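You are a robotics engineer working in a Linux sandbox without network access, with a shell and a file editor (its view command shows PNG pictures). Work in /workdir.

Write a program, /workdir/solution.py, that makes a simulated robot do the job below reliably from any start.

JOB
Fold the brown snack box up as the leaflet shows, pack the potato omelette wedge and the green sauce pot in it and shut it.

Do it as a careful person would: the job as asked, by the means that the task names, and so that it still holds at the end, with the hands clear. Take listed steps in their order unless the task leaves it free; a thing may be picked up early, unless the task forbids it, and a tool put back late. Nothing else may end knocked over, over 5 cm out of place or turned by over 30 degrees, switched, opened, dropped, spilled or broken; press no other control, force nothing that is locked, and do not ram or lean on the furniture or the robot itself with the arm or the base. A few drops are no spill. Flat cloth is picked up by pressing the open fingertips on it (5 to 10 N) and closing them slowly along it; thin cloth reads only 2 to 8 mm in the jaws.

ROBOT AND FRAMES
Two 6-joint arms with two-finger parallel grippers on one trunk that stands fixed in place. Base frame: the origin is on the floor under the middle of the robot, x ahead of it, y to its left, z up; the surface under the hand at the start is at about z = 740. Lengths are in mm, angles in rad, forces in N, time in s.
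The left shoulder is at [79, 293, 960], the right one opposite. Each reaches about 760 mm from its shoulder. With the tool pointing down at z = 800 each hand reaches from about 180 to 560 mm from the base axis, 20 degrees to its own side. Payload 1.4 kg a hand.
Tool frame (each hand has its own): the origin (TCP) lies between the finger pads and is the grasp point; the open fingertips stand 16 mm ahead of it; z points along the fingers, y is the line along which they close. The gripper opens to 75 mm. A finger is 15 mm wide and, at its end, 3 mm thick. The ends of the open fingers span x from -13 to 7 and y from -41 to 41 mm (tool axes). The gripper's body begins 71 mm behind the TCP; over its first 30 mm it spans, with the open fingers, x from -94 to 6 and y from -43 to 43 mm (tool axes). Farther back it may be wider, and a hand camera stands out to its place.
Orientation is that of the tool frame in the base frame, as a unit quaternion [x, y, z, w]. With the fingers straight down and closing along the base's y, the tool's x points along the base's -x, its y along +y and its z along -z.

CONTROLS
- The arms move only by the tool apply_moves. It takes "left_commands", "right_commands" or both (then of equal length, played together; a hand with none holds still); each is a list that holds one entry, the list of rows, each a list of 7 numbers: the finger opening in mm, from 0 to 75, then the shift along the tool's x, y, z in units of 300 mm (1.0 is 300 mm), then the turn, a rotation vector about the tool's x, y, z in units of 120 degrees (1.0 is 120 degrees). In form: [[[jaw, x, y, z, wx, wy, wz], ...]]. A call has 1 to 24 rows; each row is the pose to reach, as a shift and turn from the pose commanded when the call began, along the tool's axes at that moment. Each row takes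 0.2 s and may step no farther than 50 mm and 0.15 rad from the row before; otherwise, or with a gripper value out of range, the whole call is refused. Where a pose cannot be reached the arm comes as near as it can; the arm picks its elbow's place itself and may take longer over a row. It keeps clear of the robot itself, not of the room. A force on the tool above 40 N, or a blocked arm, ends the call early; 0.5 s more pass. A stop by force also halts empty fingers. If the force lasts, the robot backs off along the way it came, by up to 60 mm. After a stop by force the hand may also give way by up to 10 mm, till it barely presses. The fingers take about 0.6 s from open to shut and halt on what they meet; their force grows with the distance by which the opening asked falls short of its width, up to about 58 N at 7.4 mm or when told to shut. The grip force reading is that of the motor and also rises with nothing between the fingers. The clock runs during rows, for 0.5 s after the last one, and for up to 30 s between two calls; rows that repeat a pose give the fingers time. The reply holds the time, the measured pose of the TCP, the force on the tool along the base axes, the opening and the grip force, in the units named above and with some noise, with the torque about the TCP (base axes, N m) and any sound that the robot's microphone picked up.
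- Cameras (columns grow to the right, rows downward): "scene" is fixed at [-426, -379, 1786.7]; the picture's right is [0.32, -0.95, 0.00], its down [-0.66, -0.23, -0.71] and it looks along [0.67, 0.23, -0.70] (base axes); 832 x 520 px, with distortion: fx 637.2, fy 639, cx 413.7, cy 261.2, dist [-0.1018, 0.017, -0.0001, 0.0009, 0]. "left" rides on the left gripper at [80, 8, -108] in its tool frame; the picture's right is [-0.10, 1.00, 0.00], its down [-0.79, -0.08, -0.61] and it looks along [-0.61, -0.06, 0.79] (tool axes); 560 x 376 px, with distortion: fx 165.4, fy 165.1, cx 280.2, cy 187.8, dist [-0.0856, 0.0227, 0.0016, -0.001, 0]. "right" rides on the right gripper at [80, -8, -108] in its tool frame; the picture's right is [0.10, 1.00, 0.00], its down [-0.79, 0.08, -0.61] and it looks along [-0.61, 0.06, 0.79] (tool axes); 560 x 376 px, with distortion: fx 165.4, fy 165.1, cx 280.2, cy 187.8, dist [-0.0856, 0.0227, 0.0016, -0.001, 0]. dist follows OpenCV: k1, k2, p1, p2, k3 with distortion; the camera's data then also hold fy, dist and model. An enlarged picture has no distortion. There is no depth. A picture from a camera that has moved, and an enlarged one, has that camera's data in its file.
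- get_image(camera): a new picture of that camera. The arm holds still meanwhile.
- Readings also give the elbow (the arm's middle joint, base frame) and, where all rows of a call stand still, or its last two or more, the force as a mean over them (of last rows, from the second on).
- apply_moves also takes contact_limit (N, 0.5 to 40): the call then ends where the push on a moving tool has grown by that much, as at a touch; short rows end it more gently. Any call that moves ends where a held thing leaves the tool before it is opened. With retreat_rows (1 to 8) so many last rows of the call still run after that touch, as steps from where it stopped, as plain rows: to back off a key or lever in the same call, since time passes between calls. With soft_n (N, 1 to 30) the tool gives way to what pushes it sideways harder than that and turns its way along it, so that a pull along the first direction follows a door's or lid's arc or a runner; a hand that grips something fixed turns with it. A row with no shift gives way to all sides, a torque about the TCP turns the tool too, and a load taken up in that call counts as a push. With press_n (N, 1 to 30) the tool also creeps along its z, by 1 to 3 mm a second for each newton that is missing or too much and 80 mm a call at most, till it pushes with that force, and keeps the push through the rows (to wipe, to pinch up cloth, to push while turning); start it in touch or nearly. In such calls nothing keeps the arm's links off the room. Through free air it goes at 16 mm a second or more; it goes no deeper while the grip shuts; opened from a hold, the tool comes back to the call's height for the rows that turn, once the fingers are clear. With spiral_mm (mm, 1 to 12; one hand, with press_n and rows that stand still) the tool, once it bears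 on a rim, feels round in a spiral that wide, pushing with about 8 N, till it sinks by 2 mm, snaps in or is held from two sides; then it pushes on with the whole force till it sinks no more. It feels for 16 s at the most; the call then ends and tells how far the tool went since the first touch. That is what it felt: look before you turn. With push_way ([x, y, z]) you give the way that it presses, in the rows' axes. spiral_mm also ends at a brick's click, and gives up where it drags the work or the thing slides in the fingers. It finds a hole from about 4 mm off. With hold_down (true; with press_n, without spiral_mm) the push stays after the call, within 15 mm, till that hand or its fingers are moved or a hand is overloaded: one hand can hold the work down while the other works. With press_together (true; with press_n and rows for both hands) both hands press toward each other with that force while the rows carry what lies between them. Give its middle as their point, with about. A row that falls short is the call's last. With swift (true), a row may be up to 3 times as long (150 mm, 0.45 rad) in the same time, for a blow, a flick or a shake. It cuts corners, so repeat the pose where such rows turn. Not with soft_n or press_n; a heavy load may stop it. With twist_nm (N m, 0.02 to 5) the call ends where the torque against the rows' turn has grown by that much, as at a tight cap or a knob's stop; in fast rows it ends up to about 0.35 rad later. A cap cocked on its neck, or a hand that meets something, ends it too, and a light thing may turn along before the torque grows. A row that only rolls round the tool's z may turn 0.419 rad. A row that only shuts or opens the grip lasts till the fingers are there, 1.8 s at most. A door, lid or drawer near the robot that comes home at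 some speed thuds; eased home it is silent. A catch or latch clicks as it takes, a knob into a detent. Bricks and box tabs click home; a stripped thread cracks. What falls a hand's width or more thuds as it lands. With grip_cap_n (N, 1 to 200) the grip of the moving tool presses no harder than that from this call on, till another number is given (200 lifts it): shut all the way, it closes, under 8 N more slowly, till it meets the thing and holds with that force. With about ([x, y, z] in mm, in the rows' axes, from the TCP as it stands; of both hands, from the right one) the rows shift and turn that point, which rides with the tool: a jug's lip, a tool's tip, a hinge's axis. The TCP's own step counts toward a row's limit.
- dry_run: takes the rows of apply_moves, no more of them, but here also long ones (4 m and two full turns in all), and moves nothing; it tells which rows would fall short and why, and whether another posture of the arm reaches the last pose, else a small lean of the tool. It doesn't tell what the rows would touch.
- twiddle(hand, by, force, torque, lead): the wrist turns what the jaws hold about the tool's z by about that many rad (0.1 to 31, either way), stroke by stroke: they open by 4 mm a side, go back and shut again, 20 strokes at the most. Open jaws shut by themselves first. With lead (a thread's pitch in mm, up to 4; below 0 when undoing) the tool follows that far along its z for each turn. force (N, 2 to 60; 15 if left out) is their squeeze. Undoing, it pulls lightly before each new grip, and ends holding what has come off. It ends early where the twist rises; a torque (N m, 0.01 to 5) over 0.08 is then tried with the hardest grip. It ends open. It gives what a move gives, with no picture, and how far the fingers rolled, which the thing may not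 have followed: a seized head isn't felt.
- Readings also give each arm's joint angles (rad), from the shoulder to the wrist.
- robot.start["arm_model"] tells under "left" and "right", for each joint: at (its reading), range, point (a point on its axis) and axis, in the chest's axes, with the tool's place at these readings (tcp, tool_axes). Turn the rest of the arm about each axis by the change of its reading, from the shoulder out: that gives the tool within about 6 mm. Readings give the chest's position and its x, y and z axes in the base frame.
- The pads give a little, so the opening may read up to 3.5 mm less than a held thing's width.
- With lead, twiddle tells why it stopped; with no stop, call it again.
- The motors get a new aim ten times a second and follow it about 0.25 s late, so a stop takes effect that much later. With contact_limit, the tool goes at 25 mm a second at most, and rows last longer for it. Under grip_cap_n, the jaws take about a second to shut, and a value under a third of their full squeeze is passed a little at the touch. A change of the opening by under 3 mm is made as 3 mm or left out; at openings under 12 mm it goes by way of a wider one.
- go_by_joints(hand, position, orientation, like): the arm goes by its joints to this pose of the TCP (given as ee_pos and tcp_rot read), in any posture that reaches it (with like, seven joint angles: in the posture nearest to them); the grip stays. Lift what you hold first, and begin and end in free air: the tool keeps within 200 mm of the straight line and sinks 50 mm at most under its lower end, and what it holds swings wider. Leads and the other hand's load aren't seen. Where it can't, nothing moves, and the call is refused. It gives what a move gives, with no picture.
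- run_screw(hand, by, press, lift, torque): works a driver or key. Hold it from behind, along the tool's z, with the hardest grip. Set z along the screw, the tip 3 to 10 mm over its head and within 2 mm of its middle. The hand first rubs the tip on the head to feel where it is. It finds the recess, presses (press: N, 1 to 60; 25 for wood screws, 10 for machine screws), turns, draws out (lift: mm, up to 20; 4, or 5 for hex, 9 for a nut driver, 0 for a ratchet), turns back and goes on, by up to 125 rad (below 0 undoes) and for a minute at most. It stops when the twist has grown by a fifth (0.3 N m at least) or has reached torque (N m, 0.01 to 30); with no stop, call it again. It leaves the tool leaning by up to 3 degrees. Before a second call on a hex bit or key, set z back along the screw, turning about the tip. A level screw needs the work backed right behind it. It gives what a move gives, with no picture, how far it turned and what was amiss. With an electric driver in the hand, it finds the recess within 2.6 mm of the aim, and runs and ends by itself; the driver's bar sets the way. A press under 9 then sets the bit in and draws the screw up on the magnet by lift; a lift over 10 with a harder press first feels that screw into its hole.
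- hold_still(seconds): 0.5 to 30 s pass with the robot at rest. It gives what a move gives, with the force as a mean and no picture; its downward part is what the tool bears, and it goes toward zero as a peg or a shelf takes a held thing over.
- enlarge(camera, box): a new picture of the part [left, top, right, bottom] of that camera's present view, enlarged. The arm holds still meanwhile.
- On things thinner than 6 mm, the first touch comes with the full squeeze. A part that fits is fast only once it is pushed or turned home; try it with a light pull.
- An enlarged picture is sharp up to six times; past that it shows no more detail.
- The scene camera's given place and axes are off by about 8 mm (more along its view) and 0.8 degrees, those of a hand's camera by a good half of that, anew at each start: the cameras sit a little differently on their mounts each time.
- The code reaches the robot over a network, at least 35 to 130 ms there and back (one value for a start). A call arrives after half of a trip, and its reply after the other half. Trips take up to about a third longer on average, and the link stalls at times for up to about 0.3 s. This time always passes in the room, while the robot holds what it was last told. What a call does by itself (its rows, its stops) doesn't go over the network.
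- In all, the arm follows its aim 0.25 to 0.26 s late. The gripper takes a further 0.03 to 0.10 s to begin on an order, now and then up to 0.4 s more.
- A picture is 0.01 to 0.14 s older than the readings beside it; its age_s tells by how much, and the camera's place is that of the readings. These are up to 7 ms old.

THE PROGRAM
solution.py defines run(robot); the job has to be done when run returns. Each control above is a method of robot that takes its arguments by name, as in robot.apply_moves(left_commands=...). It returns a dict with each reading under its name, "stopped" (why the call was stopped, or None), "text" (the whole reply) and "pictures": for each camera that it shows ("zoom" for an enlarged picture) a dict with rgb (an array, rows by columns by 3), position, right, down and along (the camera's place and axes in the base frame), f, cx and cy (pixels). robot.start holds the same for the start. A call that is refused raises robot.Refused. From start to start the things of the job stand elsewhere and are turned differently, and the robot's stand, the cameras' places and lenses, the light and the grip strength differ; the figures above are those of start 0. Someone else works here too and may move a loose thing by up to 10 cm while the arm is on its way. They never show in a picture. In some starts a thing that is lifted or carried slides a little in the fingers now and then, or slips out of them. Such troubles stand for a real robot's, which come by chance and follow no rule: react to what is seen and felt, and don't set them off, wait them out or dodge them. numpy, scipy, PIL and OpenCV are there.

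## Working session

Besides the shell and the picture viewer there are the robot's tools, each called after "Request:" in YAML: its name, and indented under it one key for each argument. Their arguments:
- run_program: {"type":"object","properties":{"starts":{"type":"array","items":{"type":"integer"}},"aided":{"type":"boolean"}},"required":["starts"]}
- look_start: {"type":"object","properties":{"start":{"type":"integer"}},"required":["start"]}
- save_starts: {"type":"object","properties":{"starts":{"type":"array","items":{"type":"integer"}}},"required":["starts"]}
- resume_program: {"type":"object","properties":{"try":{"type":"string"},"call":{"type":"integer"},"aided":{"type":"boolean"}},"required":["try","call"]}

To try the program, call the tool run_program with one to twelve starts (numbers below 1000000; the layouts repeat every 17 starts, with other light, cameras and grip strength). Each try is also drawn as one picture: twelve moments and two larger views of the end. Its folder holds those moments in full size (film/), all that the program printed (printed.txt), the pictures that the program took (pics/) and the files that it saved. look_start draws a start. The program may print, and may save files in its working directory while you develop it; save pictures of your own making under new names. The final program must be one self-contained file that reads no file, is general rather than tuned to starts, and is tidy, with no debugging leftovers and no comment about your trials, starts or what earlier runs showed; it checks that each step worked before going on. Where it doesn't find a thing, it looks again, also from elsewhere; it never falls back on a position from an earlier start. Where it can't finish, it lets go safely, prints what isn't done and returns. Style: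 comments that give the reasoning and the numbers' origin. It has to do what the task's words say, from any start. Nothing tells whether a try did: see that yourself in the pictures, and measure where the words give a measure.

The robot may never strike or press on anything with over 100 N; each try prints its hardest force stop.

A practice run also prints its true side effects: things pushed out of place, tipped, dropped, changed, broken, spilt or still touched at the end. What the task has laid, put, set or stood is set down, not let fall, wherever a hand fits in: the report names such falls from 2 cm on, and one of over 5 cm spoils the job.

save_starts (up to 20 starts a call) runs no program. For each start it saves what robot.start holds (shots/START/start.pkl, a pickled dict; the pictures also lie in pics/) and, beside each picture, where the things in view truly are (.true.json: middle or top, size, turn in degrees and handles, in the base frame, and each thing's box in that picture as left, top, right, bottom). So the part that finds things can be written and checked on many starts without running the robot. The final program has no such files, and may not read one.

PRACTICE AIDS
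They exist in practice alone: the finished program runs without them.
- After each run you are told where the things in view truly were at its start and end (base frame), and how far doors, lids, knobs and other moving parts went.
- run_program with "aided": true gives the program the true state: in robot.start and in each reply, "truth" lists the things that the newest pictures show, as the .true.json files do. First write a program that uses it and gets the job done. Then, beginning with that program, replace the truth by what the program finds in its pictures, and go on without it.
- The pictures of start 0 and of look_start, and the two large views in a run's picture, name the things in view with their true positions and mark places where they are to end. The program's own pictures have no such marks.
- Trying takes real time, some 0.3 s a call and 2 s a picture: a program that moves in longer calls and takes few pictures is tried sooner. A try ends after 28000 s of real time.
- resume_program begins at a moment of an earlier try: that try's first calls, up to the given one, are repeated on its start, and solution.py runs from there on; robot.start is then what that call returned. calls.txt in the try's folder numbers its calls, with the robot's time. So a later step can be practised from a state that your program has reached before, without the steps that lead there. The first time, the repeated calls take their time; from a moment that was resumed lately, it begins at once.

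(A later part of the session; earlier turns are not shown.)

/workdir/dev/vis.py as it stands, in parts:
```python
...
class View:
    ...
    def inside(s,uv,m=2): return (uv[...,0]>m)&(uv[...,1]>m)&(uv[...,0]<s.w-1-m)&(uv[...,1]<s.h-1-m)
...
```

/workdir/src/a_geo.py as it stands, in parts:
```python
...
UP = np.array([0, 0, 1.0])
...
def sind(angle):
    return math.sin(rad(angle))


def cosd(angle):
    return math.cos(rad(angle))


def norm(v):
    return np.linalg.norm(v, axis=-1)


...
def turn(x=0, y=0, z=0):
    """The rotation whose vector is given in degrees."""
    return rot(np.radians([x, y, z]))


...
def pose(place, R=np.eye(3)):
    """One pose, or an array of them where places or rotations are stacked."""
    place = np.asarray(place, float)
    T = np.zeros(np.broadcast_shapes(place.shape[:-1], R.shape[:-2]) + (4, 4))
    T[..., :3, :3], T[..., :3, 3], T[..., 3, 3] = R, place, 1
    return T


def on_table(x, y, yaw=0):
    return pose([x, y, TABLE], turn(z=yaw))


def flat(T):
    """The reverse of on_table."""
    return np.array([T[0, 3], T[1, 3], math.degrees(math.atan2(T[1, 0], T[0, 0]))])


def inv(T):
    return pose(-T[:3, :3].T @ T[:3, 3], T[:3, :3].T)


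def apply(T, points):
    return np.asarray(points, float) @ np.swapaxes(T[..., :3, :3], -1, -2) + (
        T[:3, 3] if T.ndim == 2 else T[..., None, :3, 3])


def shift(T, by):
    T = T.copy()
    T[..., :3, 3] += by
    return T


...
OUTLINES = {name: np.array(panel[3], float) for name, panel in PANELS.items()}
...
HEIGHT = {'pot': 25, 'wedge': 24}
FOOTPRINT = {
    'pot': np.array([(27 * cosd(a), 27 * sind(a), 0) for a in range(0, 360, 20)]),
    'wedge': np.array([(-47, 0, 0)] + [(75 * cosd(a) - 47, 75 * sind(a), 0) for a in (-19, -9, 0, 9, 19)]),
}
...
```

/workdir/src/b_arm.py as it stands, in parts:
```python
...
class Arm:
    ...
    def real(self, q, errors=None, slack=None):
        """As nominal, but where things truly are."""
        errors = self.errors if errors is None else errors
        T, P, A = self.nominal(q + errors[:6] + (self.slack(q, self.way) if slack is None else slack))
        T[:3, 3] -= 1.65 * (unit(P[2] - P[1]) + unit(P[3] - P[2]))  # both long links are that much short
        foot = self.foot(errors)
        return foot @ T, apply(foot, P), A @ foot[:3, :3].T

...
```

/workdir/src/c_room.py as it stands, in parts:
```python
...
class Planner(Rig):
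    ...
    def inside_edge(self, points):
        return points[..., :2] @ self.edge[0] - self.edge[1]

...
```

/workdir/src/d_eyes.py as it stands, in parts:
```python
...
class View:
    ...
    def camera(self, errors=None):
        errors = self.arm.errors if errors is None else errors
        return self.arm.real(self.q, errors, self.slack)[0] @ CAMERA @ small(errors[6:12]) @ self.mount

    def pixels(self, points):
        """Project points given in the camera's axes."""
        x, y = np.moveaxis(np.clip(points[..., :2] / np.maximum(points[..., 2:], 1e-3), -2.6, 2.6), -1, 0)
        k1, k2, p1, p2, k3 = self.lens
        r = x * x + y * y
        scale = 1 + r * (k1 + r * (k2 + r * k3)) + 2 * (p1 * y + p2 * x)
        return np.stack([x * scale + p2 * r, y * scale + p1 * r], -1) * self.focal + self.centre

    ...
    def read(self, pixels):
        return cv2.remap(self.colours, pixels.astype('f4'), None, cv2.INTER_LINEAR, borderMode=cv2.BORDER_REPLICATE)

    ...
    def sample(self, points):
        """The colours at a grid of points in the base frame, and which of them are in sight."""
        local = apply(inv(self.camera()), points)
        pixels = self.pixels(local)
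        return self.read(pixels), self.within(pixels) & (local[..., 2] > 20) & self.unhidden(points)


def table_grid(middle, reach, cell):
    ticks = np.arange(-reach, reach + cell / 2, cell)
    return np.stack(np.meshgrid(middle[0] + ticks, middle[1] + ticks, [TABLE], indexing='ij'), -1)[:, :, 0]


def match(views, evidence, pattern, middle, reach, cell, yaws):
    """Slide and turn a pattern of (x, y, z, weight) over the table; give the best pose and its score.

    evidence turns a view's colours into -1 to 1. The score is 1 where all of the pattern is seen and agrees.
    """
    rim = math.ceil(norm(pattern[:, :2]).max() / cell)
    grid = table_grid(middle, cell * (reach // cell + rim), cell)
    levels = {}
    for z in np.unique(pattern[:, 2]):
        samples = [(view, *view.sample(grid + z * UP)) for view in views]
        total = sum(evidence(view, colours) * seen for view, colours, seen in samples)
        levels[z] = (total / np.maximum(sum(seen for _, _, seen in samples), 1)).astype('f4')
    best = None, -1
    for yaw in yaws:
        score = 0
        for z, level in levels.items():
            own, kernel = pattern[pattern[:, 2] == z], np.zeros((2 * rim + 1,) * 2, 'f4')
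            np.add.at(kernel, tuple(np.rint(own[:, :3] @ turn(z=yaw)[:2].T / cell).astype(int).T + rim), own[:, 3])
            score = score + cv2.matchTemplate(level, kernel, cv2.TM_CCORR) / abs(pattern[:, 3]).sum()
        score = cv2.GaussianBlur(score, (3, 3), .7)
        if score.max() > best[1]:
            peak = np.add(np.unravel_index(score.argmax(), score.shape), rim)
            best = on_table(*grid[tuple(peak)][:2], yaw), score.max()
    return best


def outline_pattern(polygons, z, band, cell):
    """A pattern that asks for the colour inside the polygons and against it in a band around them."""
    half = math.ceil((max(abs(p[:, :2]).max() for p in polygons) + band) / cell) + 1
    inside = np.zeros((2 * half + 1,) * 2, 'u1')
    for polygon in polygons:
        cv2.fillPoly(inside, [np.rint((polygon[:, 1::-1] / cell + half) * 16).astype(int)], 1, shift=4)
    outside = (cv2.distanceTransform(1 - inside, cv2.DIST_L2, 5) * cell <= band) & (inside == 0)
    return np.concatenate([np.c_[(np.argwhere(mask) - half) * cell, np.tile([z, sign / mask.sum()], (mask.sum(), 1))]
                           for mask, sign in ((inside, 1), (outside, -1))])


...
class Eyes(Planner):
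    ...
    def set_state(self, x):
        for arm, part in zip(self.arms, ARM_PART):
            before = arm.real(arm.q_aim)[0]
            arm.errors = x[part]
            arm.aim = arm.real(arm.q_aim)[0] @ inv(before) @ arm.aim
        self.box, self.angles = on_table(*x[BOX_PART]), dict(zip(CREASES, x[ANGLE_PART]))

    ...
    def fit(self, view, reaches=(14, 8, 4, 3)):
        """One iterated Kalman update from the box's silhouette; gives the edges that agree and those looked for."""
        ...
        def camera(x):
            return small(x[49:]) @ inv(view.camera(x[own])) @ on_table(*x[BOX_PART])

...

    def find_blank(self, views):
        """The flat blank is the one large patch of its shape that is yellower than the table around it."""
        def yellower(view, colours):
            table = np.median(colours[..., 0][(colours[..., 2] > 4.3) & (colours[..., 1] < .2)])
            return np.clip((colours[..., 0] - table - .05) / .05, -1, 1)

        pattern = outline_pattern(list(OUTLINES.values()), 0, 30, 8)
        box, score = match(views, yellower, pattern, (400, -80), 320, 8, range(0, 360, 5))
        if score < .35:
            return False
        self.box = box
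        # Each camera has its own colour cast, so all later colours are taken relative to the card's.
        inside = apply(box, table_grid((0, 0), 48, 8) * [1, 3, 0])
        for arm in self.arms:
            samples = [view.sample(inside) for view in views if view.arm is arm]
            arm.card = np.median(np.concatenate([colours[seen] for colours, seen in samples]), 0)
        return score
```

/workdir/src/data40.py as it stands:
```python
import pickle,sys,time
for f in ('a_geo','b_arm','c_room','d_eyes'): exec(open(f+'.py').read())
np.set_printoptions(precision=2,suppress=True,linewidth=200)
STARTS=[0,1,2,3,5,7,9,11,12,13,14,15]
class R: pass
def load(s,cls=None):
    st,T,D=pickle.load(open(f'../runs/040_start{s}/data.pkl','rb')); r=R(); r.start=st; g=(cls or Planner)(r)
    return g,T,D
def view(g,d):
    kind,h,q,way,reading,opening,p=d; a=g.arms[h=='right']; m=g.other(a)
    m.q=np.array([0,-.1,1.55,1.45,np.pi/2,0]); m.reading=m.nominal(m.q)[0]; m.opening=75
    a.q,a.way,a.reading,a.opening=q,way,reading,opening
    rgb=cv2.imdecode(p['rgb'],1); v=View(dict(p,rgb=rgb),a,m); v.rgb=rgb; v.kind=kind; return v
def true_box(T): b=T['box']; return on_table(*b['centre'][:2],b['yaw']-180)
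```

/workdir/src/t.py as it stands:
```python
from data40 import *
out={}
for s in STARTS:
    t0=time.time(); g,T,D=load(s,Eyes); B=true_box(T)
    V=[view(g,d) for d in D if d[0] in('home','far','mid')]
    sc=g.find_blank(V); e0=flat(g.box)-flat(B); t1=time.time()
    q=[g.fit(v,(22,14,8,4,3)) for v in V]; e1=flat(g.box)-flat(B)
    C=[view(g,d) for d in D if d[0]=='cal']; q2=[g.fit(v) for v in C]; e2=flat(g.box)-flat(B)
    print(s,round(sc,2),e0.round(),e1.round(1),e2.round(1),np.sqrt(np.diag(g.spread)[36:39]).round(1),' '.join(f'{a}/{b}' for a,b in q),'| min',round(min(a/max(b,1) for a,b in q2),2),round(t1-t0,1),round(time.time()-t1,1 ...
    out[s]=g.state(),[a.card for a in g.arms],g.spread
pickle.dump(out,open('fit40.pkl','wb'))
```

```bash
cd /workdir/src; python - <<'E'
s=open('d_eyes.py').read()
s=s.replace("""            table = np.median(colours[..., 0][(colours[..., 2] > 4.3) & (colours[..., 1] < .2)])
            return np.clip((colours[..., 0] - table - .05) / .05, -1, 1)
""","""            # Against the table, card is 0.1 yellower and 0.06 redder; the leaflet's paper is less red.
            table = np.median(colours[(colours[..., 2] > 4.3) & (colours[..., 1] < .2)], 0)
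            yellow, red, _ = np.moveaxis(colours - table, -1, 0)
            return np.clip(np.minimum(yellow - .05, yellow + red - .08) / .04, -1, 1)
""")
open('d_eyes.py','w').write(s)
E
time python t.py
```

```text
0 0.67 [-16.  -7.   1.] [-8.1  0.5  0.2] [-7.4  0.1  0.1] [5.6 3.6 0.4] 211/232 146/156 262/278 260/270 144/148 227/237 | min 0.81 0.4 1.7
1 0.47 [48. 17.  9.] [-7.8  0.3  0.2] [-8.9  0.1  0.2] [5.6 3.2 0.4] 178/195 131/137 187/232 194/199 94/94 184/191 | min 0.74 0.3 1.8
2 0.79 [-15.  11.   2.] [-4.2  0.  -0.5] [-2.  -0.8 -0.5] [5.7 3.9 0.4] 249/277 248/258 196/219 264/273 134/136 218/229 | min 0.83 0.3 1.8
3 0.44 [-11.  17. 165.] [ 64.5  26.5 179.8] [ 65.6  26.7 179.7] [5.6 3.5 0.4] 117/229 63/153 120/278 121/253 50/155 113/238 | min 0.23 0.3 1.7
5 0.65 [-3. -4. -0.] [2.2 4.6 0.1] [2.4 3.3 0.1] [5.6 3.7 0.4] 219/225 209/209 252/269 225/227 108/108 202/203 | min 0.92 0.3 1.8
7 0.7 [14. -6. -2.] [-11.3   1.9  -0.2] [-11.6   1.5  -0.2] [5.7 3.5 0.4] 206/216 273/277 221/259 271/278 88/88 158/161 | min 0.87 0.3 1.7
9 0.77 [-10.  17.  -0.] [ 1.2 -2.5  0. ] [ 3.3 -2.2  0. ] [5.6 3.4 0.4] 222/225 185/186 254/258 277/278 82/82 164/165 | min 0.98 0.3 1.6
11 0.62 [ -7. -17.  -1.] [-5.3  4.4 -0.2] [-5.5  2.3 -0.5] [5.7 3.4 0.4] 149/162 152/154 251/266 240/245 82/85 175/180 | min 0.91 0.3 1.6
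12 0.44 [  7.  37. 254.] [ 69.6  29.9 -96.6] [ 58.5  35.5 -96.4] [5.7 3.4 0.4] 59/196 76/101 37/240 37/238 25/98 24/218 | min 0.01 0.3 1.6
13 0.61 [4. 7. 4.] [-8.8  1.2 -0.4] [-8.1 -0.2 -0.6] [5.6 3.3 0.4] 207/210 154/154 240/263 218/219 97/97 194/194 | min 0.9 0.3 1.6
14 0.65 [ 9.  3. -0.] [-8.9  3.  -0.2] [-9.5  2.2 -0.3] [5.7 3.6 0.4] 209/212 270/276 248/256 269/270 101/101 184/184 | min 0.98 0.3 1.6
15 0.71 [-18.   2.   1.] [ 8.3  1.8 -0.4] [ 8.2  1.  -0.5] [5.6 3.5 0.4] 226/228 146/146 278/278 253/255 103/103 207/207 | min 0.98 0.3 1.6
real	0m23.901s
user	0m23.364s
sys	0m0.496s
```

```bash
cd /workdir/src; python - <<'E'
s=open('d_eyes.py').read()
s=s.replace("""    return np.concatenate([np.c_[(np.argwhere(mask) - half) * cell, np.tile([z, sign / mask.sum()], (mask.sum(), 1))]
                           for mask, sign in ((inside, 1), (outside, -1))])
""","""    cells = np.argwhere(inside | outside)
    return np.c_[(cells - half) * cell, np.full(len(cells), z), 2.0 * inside[tuple(cells.T)] - 1]
""").replace("0, 30, 8)","0, 0, 8)").replace("score < .35","score < .2")
open('d_eyes.py','w').write(s)
E
time python t.py
```

```text
0 0.69 [-8.  1.  1.] [-7.9  0.6  0.2] [-7.1  0.2  0.1] [5.6 3.6 0.4] 211/232 146/156 262/278 260/270 144/148 227/237 | min 0.81 0.3 1.9
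1 0.45 [24.  1. -1.] [-9.3  0.1  0.1] [-9.9 -0.3  0.1] [5.6 3.2 0.4] 178/195 131/137 187/231 194/199 94/94 184/191 | min 0.73 0.3 1.9
2 0.7 [-15.  19.   2.] [-4.2  0.2 -0.5] [-1.9 -0.7 -0.5] [5.7 3.9 0.4] 249/277 248/258 198/221 264/273 134/136 218/229 | min 0.83 0.2 1.9
3 0.27 [-35.  17. -10.] [11.3 -2.4 -0.5] [11.5 -1.9 -0.5] [5.6 3.3 0.4] 154/168 96/96 202/255 174/184 79/89 175/190 | min 0.73 0.2 1.8
5 0.42 [-3. -4. -0.] [2.2 4.6 0.1] [2.4 3.3 0.1] [5.6 3.7 0.4] 219/225 209/209 252/269 225/227 108/108 202/203 | min 0.92 0.2 1.7
7 0.83 [ 14. -14.  -2.] [-11.3   1.8  -0.2] [-11.6   1.3  -0.2] [5.7 3.5 0.4] 206/216 273/277 221/259 271/278 88/88 158/161 | min 0.87 0.2 1.6
9 0.67 [-10.   9.  -0.] [ 1.2 -2.6  0. ] [ 3.3 -2.3  0. ] [5.6 3.4 0.4] 222/225 185/186 255/259 277/278 82/82 164/165 | min 0.98 0.2 1.7
11 0.64 [-7. -9. -1.] [-5.3  4.6 -0.2] [-5.5  2.4 -0.5] [5.7 3.4 0.4] 149/162 152/154 251/266 240/245 82/85 175/180 | min 0.91 0.2 1.7
12 0.36 [-33.  13.  -6.] [ 1.1  1.3 -0.2] [ 0.6  0.7 -0.3] [5.6 3.1 0.4] 107/109 90/90 174/202 149/149 39/39 136/138 | min 0.6 0.2 1.7
13 0.36 [4. 7. 4.] [-8.8  1.2 -0.4] [-8.1 -0.2 -0.6] [5.6 3.3 0.4] 207/210 154/154 240/263 218/219 97/97 194/194 | min 0.9 0.2 1.7
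14 0.72 [ 9.  3. -0.] [-8.9  3.  -0.2] [-9.5  2.2 -0.3] [5.7 3.6 0.4] 209/212 270/276 248/256 269/270 101/101 184/184 | min 0.98 0.2 1.8
15 0.63 [-18.   2.   1.] [ 8.3  1.8 -0.4] [ 8.2  1.  -0.5] [5.6 3.5 0.4] 226/228 146/146 278/278 253/255 103/103 207/207 | min 0.98 0.2 1.8
real	0m24.127s
user	0m23.449s
sys	0m0.429s
```

```bash
cd /workdir/src; cat > t2.py <<'E'
from data40 import *
F=pickle.load(open('fit40.pkl','rb')); G=table_grid((400,-80),624,8)
for s in STARTS:
    g,T,D=load(s,Eyes); V=[view(g,d) for d in D if d[0] in('home','far','mid')]; o=[]
    for v in V:
        c,ok=v.sample(G); card=F[s][1][v.arm.name=='right']; m=(c[...,2]>4.3)&(c[...,1]<.2); near=norm(G[...,:2]-[450,0])<330
        o.append([(card-np.median(c[m],0))[:2],(card-np.median(c[ok&near&(c[...,1]<.25)],0))[:2],card[0]-np.percentile(c[ok&near,0],92)])
    print(s,*[f'{a[0]:.2f},{a[1]:.2f}|{b[0]:.2f},{b[1]:.2f}|{c:.2f} ' for a,b,c in o])
E
python t2.py
```

```text
0 0.08,0.08|0.08,0.02|-0.01  0.12,0.06|0.09,0.04|-0.01  0.11,0.04|0.10,0.03|-0.01  0.11,0.07|0.10,0.01|-0.00  0.08,0.02|0.11,0.05|-0.00  0.09,0.03|0.11,0.02|-0.00 
1 0.10,-0.00|0.10,0.02|-0.00  0.12,0.04|0.10,0.04|-0.00  0.11,0.05|0.10,0.03|-0.00  0.12,0.08|0.11,0.02|-0.01  0.11,0.04|0.11,0.07|-0.00  0.11,0.09|0.11,0.04|-0.00 
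2 0.13,0.00|0.11,0.04|-0.01  0.13,-0.00|0.10,0.05|-0.00  0.13,0.02|0.11,0.04|-0.00  0.14,0.00|0.12,0.02|-0.01  0.17,-0.04|0.12,0.05|-0.00  0.13,0.03|0.11,0.03|-0.00 
3 0.09,0.01|0.11,0.03|-0.00  0.15,0.04|0.11,0.05|0.01  0.11,0.06|0.11,0.05|-0.01  0.10,0.10|0.10,0.10|-0.00  0.09,0.12|0.11,0.10|0.00  0.10,0.11|0.10,0.07|-0.00 
5 0.06,0.01|0.09,0.04|-0.01  0.13,0.05|0.09,0.06|-0.00  0.10,0.06|0.10,0.05|-0.00  0.10,0.07|0.09,0.10|-0.00  0.07,0.05|0.10,0.11|-0.00  0.08,0.12|0.10,0.06|-0.00 
7 0.11,0.03|0.10,0.09|-0.00  0.12,0.02|0.10,0.08|-0.00  0.13,0.07|0.10,0.09|-0.00  0.14,0.02|0.10,0.08|-0.00  0.14,0.03|0.10,0.10|0.00  0.15,0.08|0.10,0.08|-0.01 
9 0.12,0.06|0.09,0.06|-0.01  0.11,0.04|0.09,0.06|-0.01  0.11,0.06|0.10,0.06|-0.00  0.11,0.08|0.10,0.10|-0.01  0.09,0.06|0.11,0.10|-0.00  0.10,0.10|0.10,0.09|-0.00 
11 0.10,0.08|0.11,0.02|-0.01  0.09,-0.01|0.11,0.03|-0.01  0.12,0.04|0.11,0.04|-0.00  0.11,0.08|0.11,0.09|-0.00  0.10,0.12|0.11,0.10|0.00  0.11,0.11|0.11,0.07|-0.00 
12 0.08,0.01|0.09,0.07|-0.01  0.12,0.05|0.09,0.07|0.00  0.10,0.06|0.09,0.08|0.00  0.10,0.09|0.10,0.10|-0.00  0.09,0.10|0.11,0.10|0.05  0.09,0.10|0.10,0.09|-0.00 
13 0.08,0.00|0.10,0.02|-0.00  0.08,-0.00|0.10,0.05|-0.00  0.10,0.05|0.10,0.04|-0.00  0.11,0.07|0.10,0.07|-0.00  0.09,0.11|0.10,0.09|0.00  0.11,0.12|0.10,0.05|-0.00 
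14 0.12,0.04|0.11,0.06|-0.01  0.13,0.00|0.10,0.02|-0.01  0.13,0.03|0.11,0.06|-0.00  0.13,0.02|0.11,0.06|-0.01  0.13,-0.01|0.11,0.08|-0.00  0.13,0.05|0.11,0.06|-0.00 
15 0.11,0.05|0.10,0.01|-0.01  0.11,0.04|0.10,0.02|-0.00  0.13,0.04|0.10,0.02|-0.00  0.12,0.01|0.11,0.06|-0.01  0.10,0.03|0.11,0.07|-0.00  0.11,0.08|0.11,0.04|-0.00 
```

```bash
cd /workdir/src; python - <<'E'
s=open('d_eyes.py').read()
i=s.index("    def find_blank")
s=s[:i]+'''    def find_blank(self, views):
        # Each camera has its own colour cast, so all colours are taken relative to the card's. The blank
        # covers about a fifth of the table in front of the robot and is the yellowest large thing there.
        for arm in self.arms:
            samples = [view.sample(table_grid((450, 0), 280, 8)) for view in views if view.arm is arm]
            colours = np.concatenate([colours[seen] for colours, seen in samples])
            ranks = np.argsort(colours[:, 0])[int(.87 * len(colours)):int(.95 * len(colours))]
            arm.card = np.median(colours[ranks], 0)
        pattern = outline_pattern(list(OUTLINES.values()), 0, 0, 8)
        self.box, score = match(views, like_card, pattern, (400, -80), 320, 8, range(0, 360, 5))
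        return score
'''
s=s.replace('''def table_grid(''','''# Each of these turns yellowness and redness, relative to the card's, into 1 for yes and -1 for no.
def like_card(yellow, red):
    return 1.8 - np.maximum(abs(yellow) / .03, abs(red) / .05)


def table_grid(''',1)
s=s.replace("total = sum(evidence(view, colours) * seen for view, colours, seen in samples)","total = sum(seen * np.clip(evidence(*np.moveaxis(colours - view.arm.card, -1, 0)[:2]), -1, 1)\n                    for view, colours, seen in samples)")
s=s.replace("evidence turns a view's colours into -1 to 1. The","The")
open('d_eyes.py','w').write(s)
E
python t.py | cut -c1-75; cat > t2.py <<'E'
from data40 import *
F=pickle.load(open('fit40.pkl','rb')); acc=0;n=0; ims=[]
for s in STARTS:
    g,T,D=load(s,Eyes); g.box=np.eye(4); g.set_state(F[s][0])
    for a,c in zip(g.arms,F[s][1]): a.card=c
    for d in D:
        if d[0]!='tips': continue
        v=view(g,d); a=v.arm; P=apply(a.real(v.q,None,v.slack)[0],[[4.4,sg*(2.4+d[5]/2),0] for sg in(1,-1)]); p=v.pixels(apply(inv(v.camera()),P))
        for u in p:
            M=np.array([[3,0,45-3*u[0]],[0,3,45-3*u[1]]]); im=cv2.warpAffine(v.rgb,M,(90,90))[...,::-1].copy(); cv2.circle(im,(45,45),2,(0,0,255),-1); ims.append(im)
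        mm=norm(P[0]-v.camera()[:3,3])/v.focal[0]
    if 'leaflet' not in T: continue
    t=T['leaflet']; L=on_table(*t['centre'][:2],t['yaw'])
    if apply(inv(L),true_box(T)[:3,3])[1]>0: L=L@pose([0,0,0],turn(z=180))
    L=g.box@inv(true_box(T))@L@pose([0,-96.5,0])
    u,w=np.meshgrid(np.arange(-240,240,1.),np.arange(330,-30,-1.)); X=apply(L,np.stack([u,w*.452,w*.892],-1))
    for d in D:
        if d[0] not in('far','mid','home'): continue
        v=view(g,d); c,ok=v.sample(X); acc=acc+(c-v.arm.card)*ok[...,None]; n=n+ok
A=acc/np.maximum(n,1)[...,None]; print(mm,'mm/px')
for name,(i,j) in dict(paper=(290,185),box7=(265,120),box8=(265,255),top=(280,390),blank=(115,110),light=(100,260)).items(): print(name,A[i,j])
im=np.hstack([np.clip(128+A[...,k]*s,0,255).astype('u1') for k,s in((0,800),(1,600),(2,200))]); im=cv2.cvtColor(im,cv2.COLOR_GRAY2BGR)
for x in range(40,1440,50*1): 
    if x%480>=40: pass
for k in range(3):
    for u in range(-200,201,50): cv2.line(im,(k*480+240+u,0),(k*480+240+u,8),(0,0,255))
    for w in range(0,301,50): cv2.line(im,(k*480,330-w),(k*480+8,330-w),(0,0,255))
cv2.imwrite('../pics/m.png',np.vstack([im]+[np.hstack(ims[r*16:r*16+16]) for r in range(3)]))
E
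python t2.py
```

```text
0 0.79 [-8.  1.  1.] [-7.8  0.6  0.2] [-7.1  0.1  0.1] [5.6 3.6 0.4] 210/23
1 0.56 [24.  1. -1.] [-9.2  0.1  0.1] [-9.9 -0.3  0.1] [5.6 3.2 0.4] 178/19
2 0.68 [-15.  19.   2.] [-4.2  0.2 -0.5] [-2.  -0.7 -0.5] [5.7 3.9 0.4] 249
3 0.37 [-51.   9. -10.] [10.9 -2.6 -0.6] [10.9 -2.2 -0.6] [5.6 3.3 0.4] 154
5 0.72 [-3.  4. -0.] [2.2 4.8 0.2] [2.4 3.4 0.1] [5.6 3.7 0.4] 219/225 209/
7 0.83 [ 14. -14.  -2.] [-11.3   1.8  -0.2] [-11.6   1.3  -0.2] [5.7 3.5 0.
9 0.66 [-10.   9.  -0.] [ 1.2 -2.7  0. ] [ 3.3 -2.3  0. ] [5.6 3.4 0.4] 222
11 0.82 [ 1. -9. -1.] [-5.   4.6 -0.2] [-5.2  2.5 -0.5] [5.7 3.4 0.4] 149/1
12 0.46 [-33.  13.  -6.] [ 1.1  1.3 -0.2] [ 0.6  0.7 -0.3] [5.6 3.1 0.4] 10
13 0.67 [4. 7. 4.] [-8.8  1.2 -0.4] [-8.1 -0.2 -0.6] [5.6 3.3 0.4] 207/210 
14 0.69 [ 9.  3. -0.] [-8.9  3.  -0.2] [-9.5  2.2 -0.3] [5.7 3.6 0.4] 209/2
15 0.63 [-18.   2.   1.] [ 8.3  1.8 -0.4] [ 8.2  1.  -0.5] [5.6 3.5 0.4] 22
0.29621201058856533 mm/px
paper [-0.09 -0.1   0.13]
box7 [ 0.04  0.07 -0.24]
box8 [ 0.04  0.08 -0.27]
top [ 0.02  0.1  -0.38]
blank [ 0.01  0.06 -0.17]
light [-0.04 -0.01 -0.18]
```

View /workdir/pics/m.png

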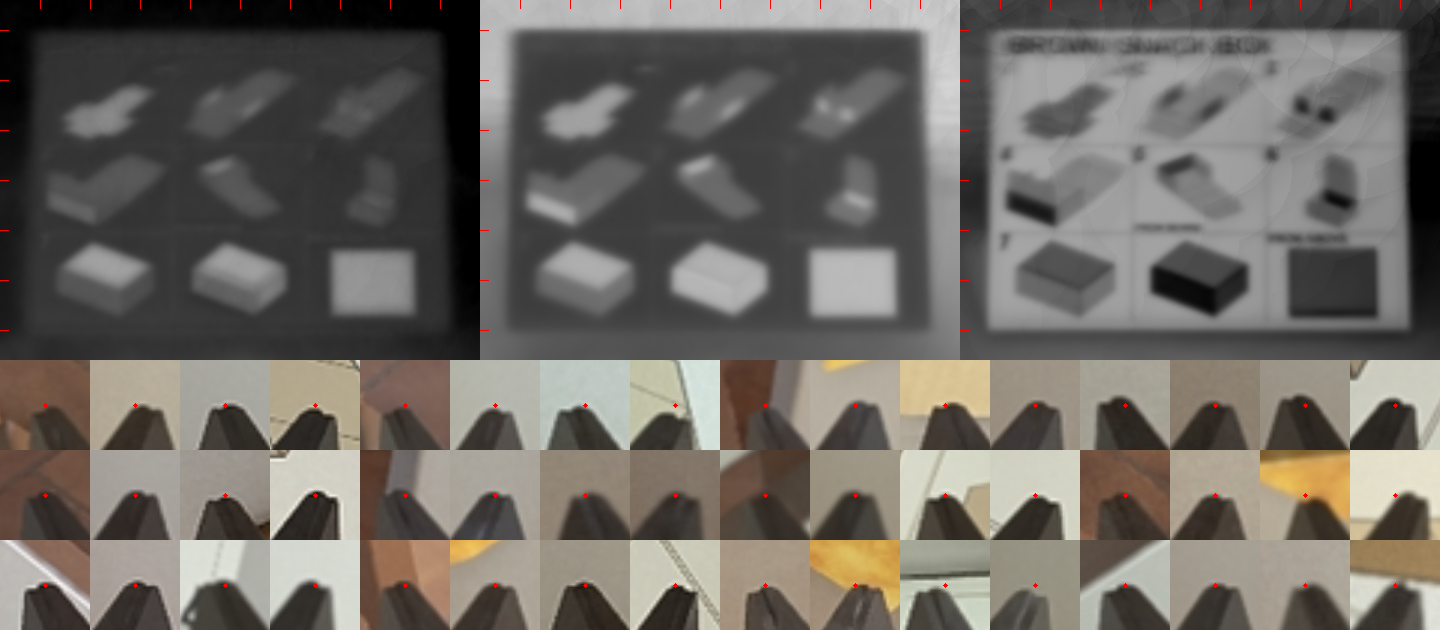

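```bash
cd /workdir/src; python - <<'E'
s=open('d_eyes.py').read()
s=s.replace('''def table_grid(''','''def like_drawing(yellow, red):
    return (yellow + .06) / .025


def like_floor(yellow, red):
    return np.minimum(red - .05, -.1 - yellow) / .03


def like_pot(yellow, red):
    return np.minimum(yellow - .05, -.2 - red) / .08


def like_wedge(yellow, red):
    return np.minimum(yellow - .14, red + .12) / .06


def agreement(views, evidence, points):
    """The evidence at a grid of points, as a mean over the views that see them; 0 where none does."""
    total = count = 0
    for view in views:
        colours, seen = view.sample(points)
        total = total + seen * np.clip(evidence(*np.moveaxis(colours - view.arm.card, -1, 0)[:2]), -1, 1)
        count = count + seen
    return (total / np.maximum(count, 1)).astype('f4')


def table_grid(''',1)
i=s.index("    levels = {}\n"); j=s.index("    best = None, -1")
s=s[:i]+"    levels = {z: agreement(views, evidence, grid + z * UP) for z in np.unique(pattern[:, 2])}\n"+s[j:]
s+='''
    def find_leaflet(self, views):
        """By its three rows of three drawings; w is the height along the leaning sheet."""
        pattern = [(u + du, .452 * w + dy, .892 * w, weight) for w in (50, 140, 222) for dy in (-5, 5)
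                   for columns, spots, weight in (((-135, 0, 133), (-16, -8, 0, 8, 16), 1), ((-200, -68, 66, 198), (-6, 6), -1))
                   for u in columns for du in spots]
        pattern += [(u + du, .452 * w, .892 * w, -1) for w in (7, 98, 275) for u in (-135, 0, 133) for du in (-16, -8, 0, 8, 16)]
        leaflet, score = match(views, like_drawing, np.array(pattern), (620, -200), 420, 7, range(-200, 20, 3))
        self.leaflet = leaflet if score > .3 else None
        return score

    def find_table_edge(self, views):
        """The straight line that best parts the red floor from the rest, near the box."""
        grid = table_grid(self.box[:3, 3], 300, 6)
        floor, best = agreement(views, like_floor, grid).ravel(), -np.inf
        for angle in range(-90, 91):
            depth = grid.reshape(-1, 3)[:, :2] @ [cosd(angle), sind(angle)]
            order = np.argsort(depth)
            outside = np.cumsum(floor[order])
            if outside.max() > best:
                best, self.edge = outside.max(), (np.array([cosd(angle), sind(angle)]), depth[order[outside.argmax()]])

    def find_thing(self, name, views, middle, reach, base=0):
        """Look for the pot by its green label or for the wedge; base is the height that it stands on."""
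        if name == 'pot':
            evidence, yaws, patterns = like_pot, [0], [(FOOTPRINT[name] * .8, HEIGHT[name])]
        else:
            evidence, yaws, patterns = like_wedge, range(0, 360, 4), [(FOOTPRINT[name], z) for z in (2, HEIGHT[name])]
        cell = 4 if reach > 150 else 1.5
        pattern = np.concatenate([outline_pattern([shape], base + z, 8, cell) for shape, z in patterns])
        place, score = match(views, evidence, pattern, middle, reach, cell, yaws)
        if score > .3:
            self.things[name] = shift(place, base * UP)
        return score
'''
open('d_eyes.py','w').write(s)
E
cat > t.py <<'E'
from data40 import *
out={}
for s in STARTS:
    g,T,D=load(s,Eyes); B=true_box(T)
    V=[view(g,d) for d in D if d[0] in('home','far','mid')]
    sc=g.find_blank(V); q=[g.fit(v,(22,14,8,4,3)) for v in V]; t0=time.time(); G=B@inv(g.box)
    sl=g.find_leaflet(V); g.find_table_edge(V); o=''
    if 'leaflet' in T:
        t=T['leaflet']; L=on_table(*t['centre'][:2],t['yaw'])
        if apply(inv(L),B[:3,3])[1]>0: L=L@pose([0,0,0],turn(z=180))
        o=flat(inv(L@pose([0,-96.5,0]))@G@g.leaflet).round() if g.leaflet is not None else None
    r=[]
    for n,k,d in(('pot','green sauce pot',0),('wedge','potato omelette wedge',9.5)):
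        t=T[k]; P=on_table(*t['centre'][:2],t['yaw']*(d>0))@pose([d,0,0]); r+=[round(g.find_thing(n,V,(520,100),330),2)]; r+=[flat(inv(P)@G@g.things[n]).round(1)]
    print(s,'leaf',round(sl,2),o,flat(g.leaflet).round(),'edge',round(math.degrees(math.atan2(*g.edge[0][::-1]))),round(g.edge[1]),*r,round(time.time()-t0,1))
    out[s]=dict(box=g.box,things=g.things,leaflet=g.leaflet,edge=g.edge)
pickle.dump(out,open('lay40.pkl','wb'))
E
python t.py
```

```text
Traceback (most recent call last):
  File "/workdir/src/t.py", line 14, in <module>
    t=T[k]; P=on_table(*t['centre'][:2],t['yaw']*(d>0))@pose([d,0,0]); r+=[round(g.find_thing(n,V,(520,100),330),2)]; r+=[flat(inv(P)@G@g.things[n]).round(1)]
                                                                                                                                        ~~~~~~~~^^^
KeyError: 'wedge'
```

```bash
cd /workdir/src; sed -i 's/if score > .3:\n            self.things/X/' d_eyes.py; python - <<'E'
s=open('d_eyes.py').read()
s=s.replace("        if score > .3:\n            self.things","        if score > .1:\n            self.things")
open('d_eyes.py','w').write(s)
E
python t.py
```

```text
0 leaf 0.68 [-7. -6. -2.] [ 438. -354. -131.] edge -46 148 0.44 [ 3.3  0.  -0.2] 0.28 [ 6.7 -3.6 -8.2] 1.7
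1 leaf 0.72 [3. 2. 1.] [ 403. -361. -137.] edge -48 138 0.66 [ 0.7  0.6 -0.1] 0.22 [  0.4  -3.6 -12.1] 1.8
2 leaf 0.71 [ 0.  2. -2.] [ 802. -144.  -98.] edge 0 359 0.74 [ 0.4 -3.4  0.5] 0.33 [-5.2 -0.3 11.5] 1.8
3 leaf 0.67 [-3.  4.  2.] [ 417. -396. -134.] edge -56 50 0.72 [-1.4  2.2  0.6] 0.27 [  1.4   2.3 -14.4] 1.7
5 leaf 0.68 [1. 1. 1.] [ 564. -298. -146.] edge -45 211 0.59 [-0.3  0.7 -0.2] 0.33 [ -4.7   2.4 -10.2] 1.7
7 leaf 0.65 [-2. -3. -1.] [ 683. -186. -110.] edge 0 253 0.7 [-2.8 -2.6  0.2] 0.34 [-4.2  0.3 -0.8] 1.8
9 leaf 0.73 [ 3. -0. -0.] [ 508. -214. -125.] edge -68 -17 0.61 [ 1.9 -1.4 -0. ] 0.31 [-2.4  4.6 -5. ] 1.8
11 leaf 0.66 [-3.  3.  0.] [ 375. -389. -146.] edge -53 119 0.69 [-0.8  0.4  0.2] 0.32 [-4.2  0.7 19.2] 1.7
12 leaf 0.74 [-6.  3. -1.] [ 431. -312. -119.] edge -72 -36 0.7 [-0.   2.   0.2] 0.32 [8.2 1.7 2.2] 1.8
13 leaf 0.73 [-9. -3.  1.] [ 396. -382. -155.] edge -48 135 0.62 [-2.4  1.2  0.4] 0.24 [ 1.5 -3.7  1.4] 1.7
14 leaf 0.67 [-3.  0.  0.] [ 599. -207.  -83.] edge 87 -496 0.74 [-3.5 -2.1  0.2] 0.36 [-3.3  4.4 -0.8] 1.8
15 leaf 0.72 [-9.  3. -2.] [ 417. -368. -134.] edge -59 20 0.67 [ 1.9 -0.   0.4] 0.11 [-3.6 -1.7 12.4] 1.8
```

```bash
cd /workdir/src; python - <<'E'
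s=open('d_eyes.py').read()
i=s.index("    def find_table_edge"); j=s.index("    def find_thing")
s=s[:i]+'''    def find_table_edge(self, views):
        """The straight line near the box with most of the red floor just before it and least just behind it."""
        grid = table_grid(self.box[:3, 3], 360, 4)
        floor, best = np.maximum(agreement(views, like_floor, grid), 0).ravel(), -1
        for angle in range(-70, 71):
            inward = np.array([cosd(angle), sind(angle)])
            counts, depths = np.histogram((grid[..., :2] @ inward).ravel(), inward @ self.box[:2, 3] + np.arange(-400, 40, 4), weights=floor)
            step = np.correlate(counts, [1] * 5 + [-1] * 5)
            if step.max() > best:
                best, self.edge = step.max(), (inward, depths[step.argmax() + 5])

'''+s[j:]
s=s.replace("return np.minimum(red - .05, -.1 - yellow) / .03","return (red - yellow - .18) / .04")
open('d_eyes.py','w').write(s)
E
cat > t2.py <<'E'
from data40 import *
F=pickle.load(open('fit40.pkl','rb')); ims=[]
for s in STARTS:
    g,T,D=load(s,Eyes); V=[view(g,d) for d in D if d[0] in('home','far','mid')]; g.find_blank(V); [g.fit(v,(22,14,8,4,3)) for v in V]
    g.find_table_edge(V); G=table_grid((450,0),450,2.5)
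    im=(np.dstack([agreement(V,like_wedge,G+UP*20),agreement(V,like_card,G),agreement(V,like_floor,G)])*127+128).astype('u1'); im[abs(g.inside_edge(G))<1.5]=255
    im=im[::-1,::-1].copy(); cv2.putText(im,f'{s} {math.degrees(math.atan2(*g.edge[0][::-1])):.0f} {g.edge[1]:.0f}',(5,15),0,.5,(255,255,255)); ims.append(im)
cv2.imwrite('../pics/m.png',np.vstack([np.hstack(ims[r*4:r*4+4]) for r in range(3)]))
E
python t2.py
```

```text
(no output)
```

View /workdir/pics/m.png

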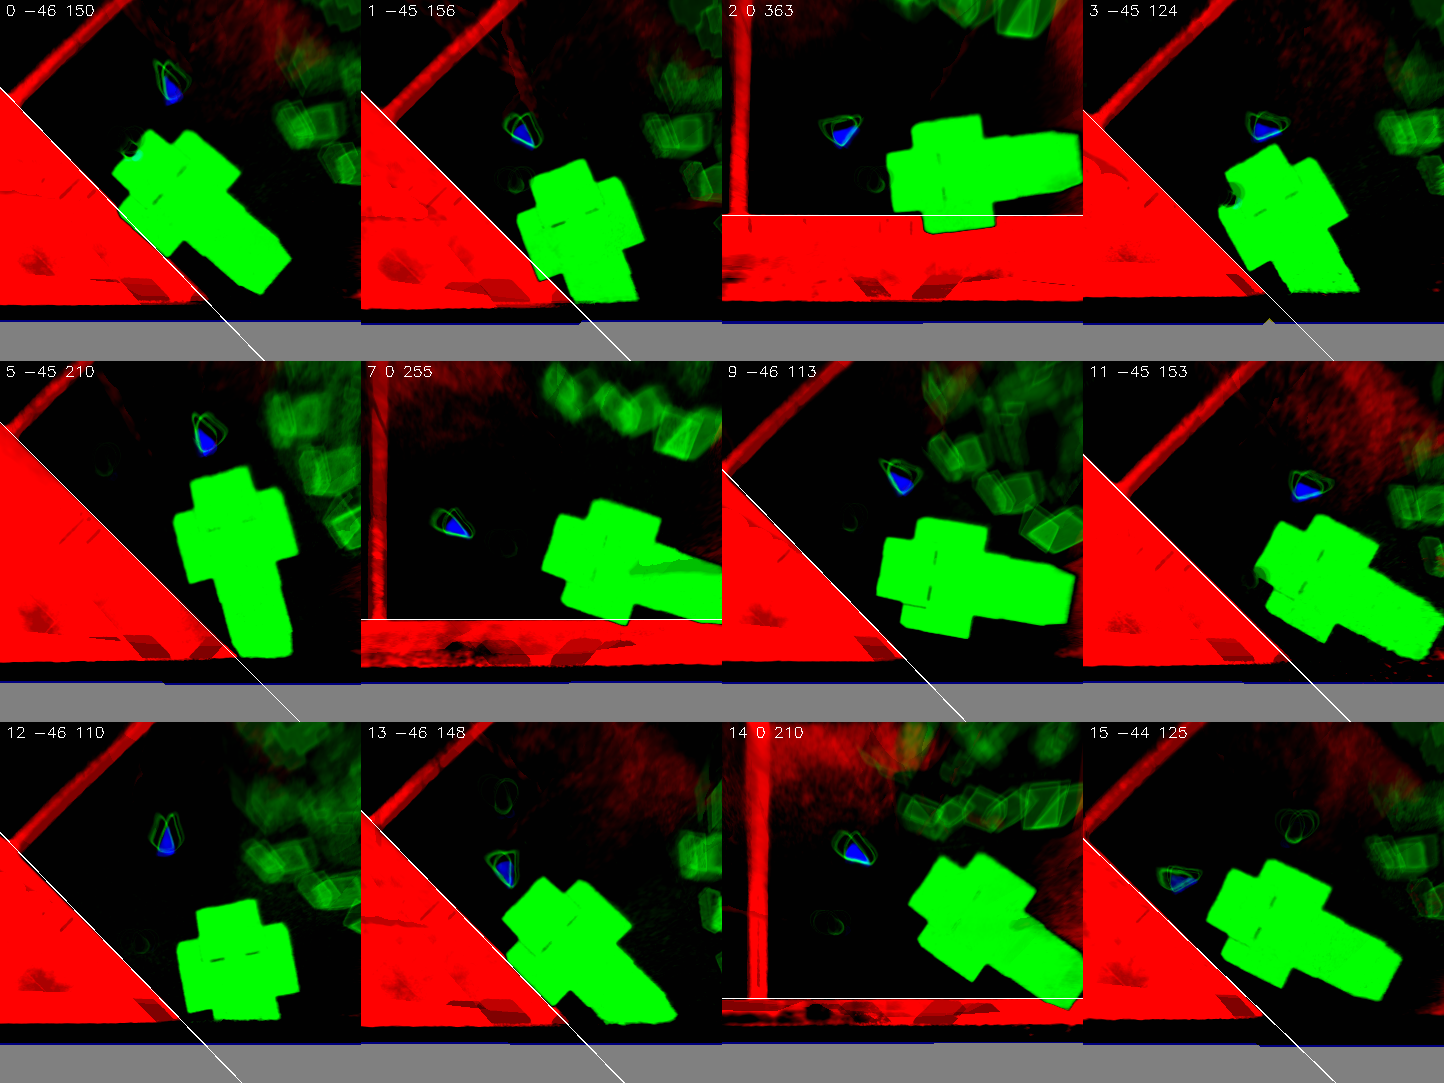

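```bash
cd /workdir/src; cat > t2.py <<'E'
from data40 import *
F=pickle.load(open('fit40.pkl','rb')); ims=[]
for s in STARTS:
    g,T,D=load(s,Eyes); g.box=np.eye(4); g.set_state(F[s][0]); G=g.box@inv(true_box(T))
    for a,c in zip(g.arms,F[s][1]): a.card=c
    t=T['potato omelette wedge']; P=G@on_table(*t['centre'][:2],t['yaw'])@pose([9.5,0,0])
    X=apply(P,np.stack(np.meshgrid(np.linspace(-10,18,8),np.linspace(-8,8,5),[24]),-1)[:,:,0]); o={}; best=None
    for d in D:
        if d[0]=='tips': continue
        v=view(g,d); c,ok=v.sample(X)
        if ok.all():
            o.setdefault(d[1],[]).append(np.percentile((c-v.arm.card).reshape(-1,3),[10,90],axis=0)); r=norm(v.camera()[:3,3]-P[:3,3])
            if best is None or r<best[0]: best=r,v
    print(s,*[np.r_[np.min(x,0)[0],np.max(x,0)[1]] for x in o.values()])
    v=best[1]; u=v.pixels(apply(inv(v.camera()),P[:3,3]+12*UP)); M=np.array([[3,0,100-3*u[0]],[0,3,100-3*u[1]]]); im=cv2.warpAffine(v.rgb,M,(200,200))[...,::-1].copy()
    for z in(0,24): cv2.polylines(im,[(v.pixels(apply(inv(v.camera())@P,FOOTPRINT['wedge']+z*UP))*3+M[:,2]).round().astype(int)],True,(0,0,255) if z else (255,0,0))
    ims.append(im)
cv2.imwrite('../pics/m.png',np.vstack([np.hstack(ims[r*6:r*6+6]) for r in range(2)]))
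E
python t2.py
```

```text
0 [ 0.14  0.11 -0.16  0.35  0.19  0.01] [-0.01  0.06 -0.22  0.3   0.18  0.03]
1 [ 0.12  0.08 -0.26  0.33  0.16 -0.  ] [-0.05 -0.01 -0.14  0.28  0.14  0.15]
2 [ 0.14  0.1  -0.19  0.31  0.15  0.16] [ 0.03  0.07 -0.19  0.3   0.16  0.02]
3 [ 0.04  0.11 -0.18  0.31  0.18 -0.01] [-0.03  0.03 -0.25  0.32  0.21  0.01]
5 [ 0.05  0.1  -0.21  0.32  0.19  0.02] [ 0.02  0.06 -0.16  0.31  0.17  0.07]
7 [ 0.02  0.06 -0.18  0.28  0.17  0.05] [-0.08 -0.   -0.18  0.24  0.16  0.07]
9 [ 0.13  0.11 -0.25  0.35  0.19  0.02] [ 0.06  0.07 -0.25  0.29  0.17  0.07]
11 [ 0.12  0.11 -0.22  0.33  0.19 -0.01] [ 0.    0.05 -0.31  0.29  0.17  0.01]
12 [ 0.13  0.1  -0.15  0.31  0.17  0.08] [-0.08 -0.03 -0.15  0.28  0.16  0.2 ]
13 [ 0.09  0.07 -0.19  0.3   0.17  0.09] [-0.13 -0.07 -1.35  0.31  0.17  0.16]
14 [ 0.11  0.1  -0.35  0.34  0.2  -0.02] [ 0.03  0.08 -0.27  0.34  0.17 -0.03]
15 [ 0.01  0.04 -0.13  0.27  0.13  0.11] [-0.06  0.01 -0.14  0.14  0.15  0.11]
```

View /workdir/pics/m.png

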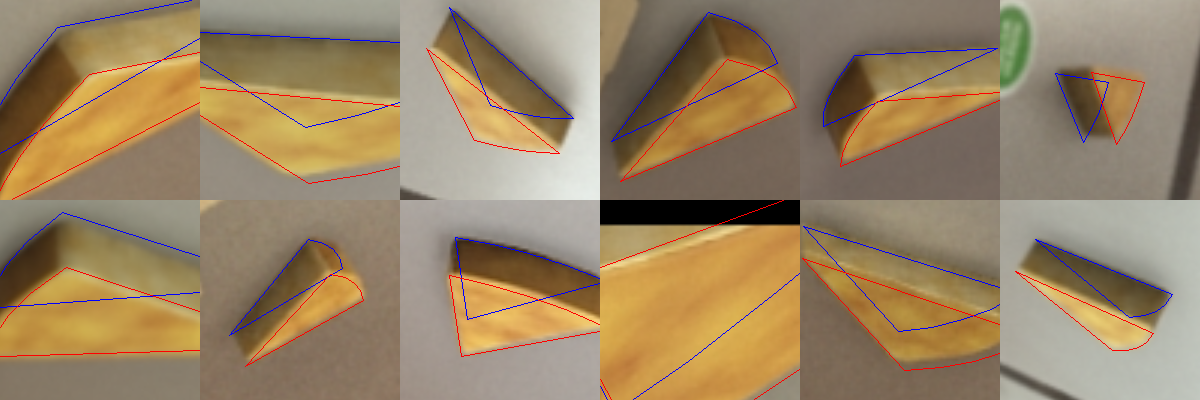

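```bash
cd /workdir/src; python - <<'E'
import re
s=open('d_eyes.py').read()
s=s.replace("(yellow, red):","(yellow, red, light):").replace("-1, 0)[:2]), -1, 1)","-1, 0)), -1, 1)")
s=s.replace("return np.minimum(yellow - .14, red + .12) / .06","return np.minimum(np.minimum(yellow + red - .11, red - .03), (light + .55) / 3) / .05")
s=s.replace("""        if name == 'pot':
            evidence, yaws, patterns = like_pot, [0], [(FOOTPRINT[name] * .8, HEIGHT[name])]
        else:
            evidence, yaws, patterns = like_wedge, range(0, 360, 4), [(FOOTPRINT[name], z) for z in (2, HEIGHT[name])]
        cell = 4 if reach > 150 else 1.5
        pattern = np.concatenate([outline_pattern([shape], base + z, 8, cell) for shape, z in patterns])
""","""        evidence, yaws, size = (like_pot, [0], .8) if name == 'pot' else (like_wedge, range(0, 360, 3), .95)
        cell = 4 if reach > 150 else 1.5
        pattern = outline_pattern([FOOTPRINT[name] * size], base + HEIGHT[name], 8, cell)
""")
open('d_eyes.py','w').write(s)
E
python t.py | cut -d']' -f3-
```

```text
 edge -46 150 0.44 [ 3.3  0.  -0.2] 0.6 [ 3.2 -1.8 -4.2] 2.0
 edge -45 156 0.66 [ 0.7  0.6 -0.1] 0.57 [-5.4  2.  -2.1] 1.9
 edge 0 363 0.74 [ 0.4 -3.4  0.5] 0.65 [-0.7  6.3 -1.5] 1.8
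 edge -45 124 0.72 [-1.4  2.2  0.6] 0.64 [-2.6  6.3 -0.4] 1.9
 edge -45 210 0.59 [-0.3  0.7 -0.2] 0.64 [ 2.2 -1.6  2.8] 1.9
 edge 0 255 0.7 [-2.8 -2.6  0.2] 0.65 [-6.4  3.6  0.2] 1.8
 edge -46 113 0.61 [ 1.9 -1.4 -0. ] 0.63 [ 2.8 -1.4 -1. ] 1.8
 edge -45 153 0.69 [-0.8  0.4  0.2] 0.63 [-0.6  5.  -0.8] 1.8
 edge -46 110 0.7 [-0.   2.   0.2] 0.67 [4.2 1.6 2.2] 1.9
 edge -46 148 0.62 [-2.4  1.2  0.4] 0.6 [-6.1 -1.1 -3.6] 1.8
 edge 0 210 0.74 [-3.5 -2.1  0.2] 0.62 [-3.3  4.4  0.2] 1.9
 edge -44 125 0.67 [ 1.9 -0.   0.4] 0.54 [-2.3  6.1 -3.6] 1.8
```

```bash
cd /workdir; grep -n "fold(" dev/e1[5-9].py; sed -n 1,57p dev/plan.py | grep -n "def margin" ; grep -n "def margin" -A24 dev/plan.py | cut -c1-220
```

```text
dev/e16.py:6:        g.fold('right',n,y,[(x,y) for x in(0,-25,25) for y in(95,-100,-150)]); see(g)
87:    def margin(s,h,T,jaw,angs=None,touch=(),rival=True,B=None,parts=False):
88-        """for paths T (choice, step): the least room to spare, in mm"""
89-        a=s.arm[h]; B=s.B if B is None else B; q,slack,X=spheres(a,T,jaw); n=len(HAND); r=RADII
90-        jump=abs(np.diff(q,axis=1)).max((1,2),initial=0)
91-        M={'reach':np.where(jump>2.5,-99,slack.min(1)),'table':(X[...,2]-r-TABLE)[...,np.r_[~ENDS,[True]*(len(r)-n)]].min((1,2))+2}
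92-        ok=np.flatnonzero(np.minimum(M['reach'],M['table'])>-30); X=X[ok]
93-        def put(k,v): M[k]=np.minimum(M.get(k,99),np.full(len(T),99.)); M[k][ok]=np.minimum(M[k][ok],v)
94-        if len(ok):
95-            put('room',s.room(X[:,:,:-4],r[:-4]).min((1,2))-8); put('trunk',trunk(T[ok]).min(1))
96-            for k,(p,size) in s.things.items():
97-                if k not in touch:
98-                    d=X-p; put(k,(np.hypot(np.maximum(np.hypot(d[...,0],d[...,1])-size,0),np.maximum(d[...,2]-13,0))-r).min((1,2))-4)
99-            for i in range(T.shape[1]):
100-                ang=s.ang if angs is None else {**s.ang,**angs[i]}; F=frames(ang)
101-                for k in HINGES:
102-                    if F[k][2,2]>.97 and abs(F[k][2,3])<30: continue
103-                    use=np.r_[~FINGER,[True]*(len(r)-n)] if k in touch else slice(None)
104-                    put('box',(to_panel(k,B@F[k],X[:,i][:,use])-r[use]).min(1)-1)
105-            if rival is not None:
106-                b=s.other(h)
107-                put('rival',apart(X,spheres(b,b.des,b.jaw)[2]).min(1))
108-        return M if parts else np.min(list(M.values()),0)
109-    def choose(s,h,T,jaw,cost=0,enough=15,what='',**kw):
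110-        """index of the best of the paths T, and its margin"""
111-        M=s.margin(h,T,jaw,parts=True,**kw); m=np.min(list(M.values()),0)
```

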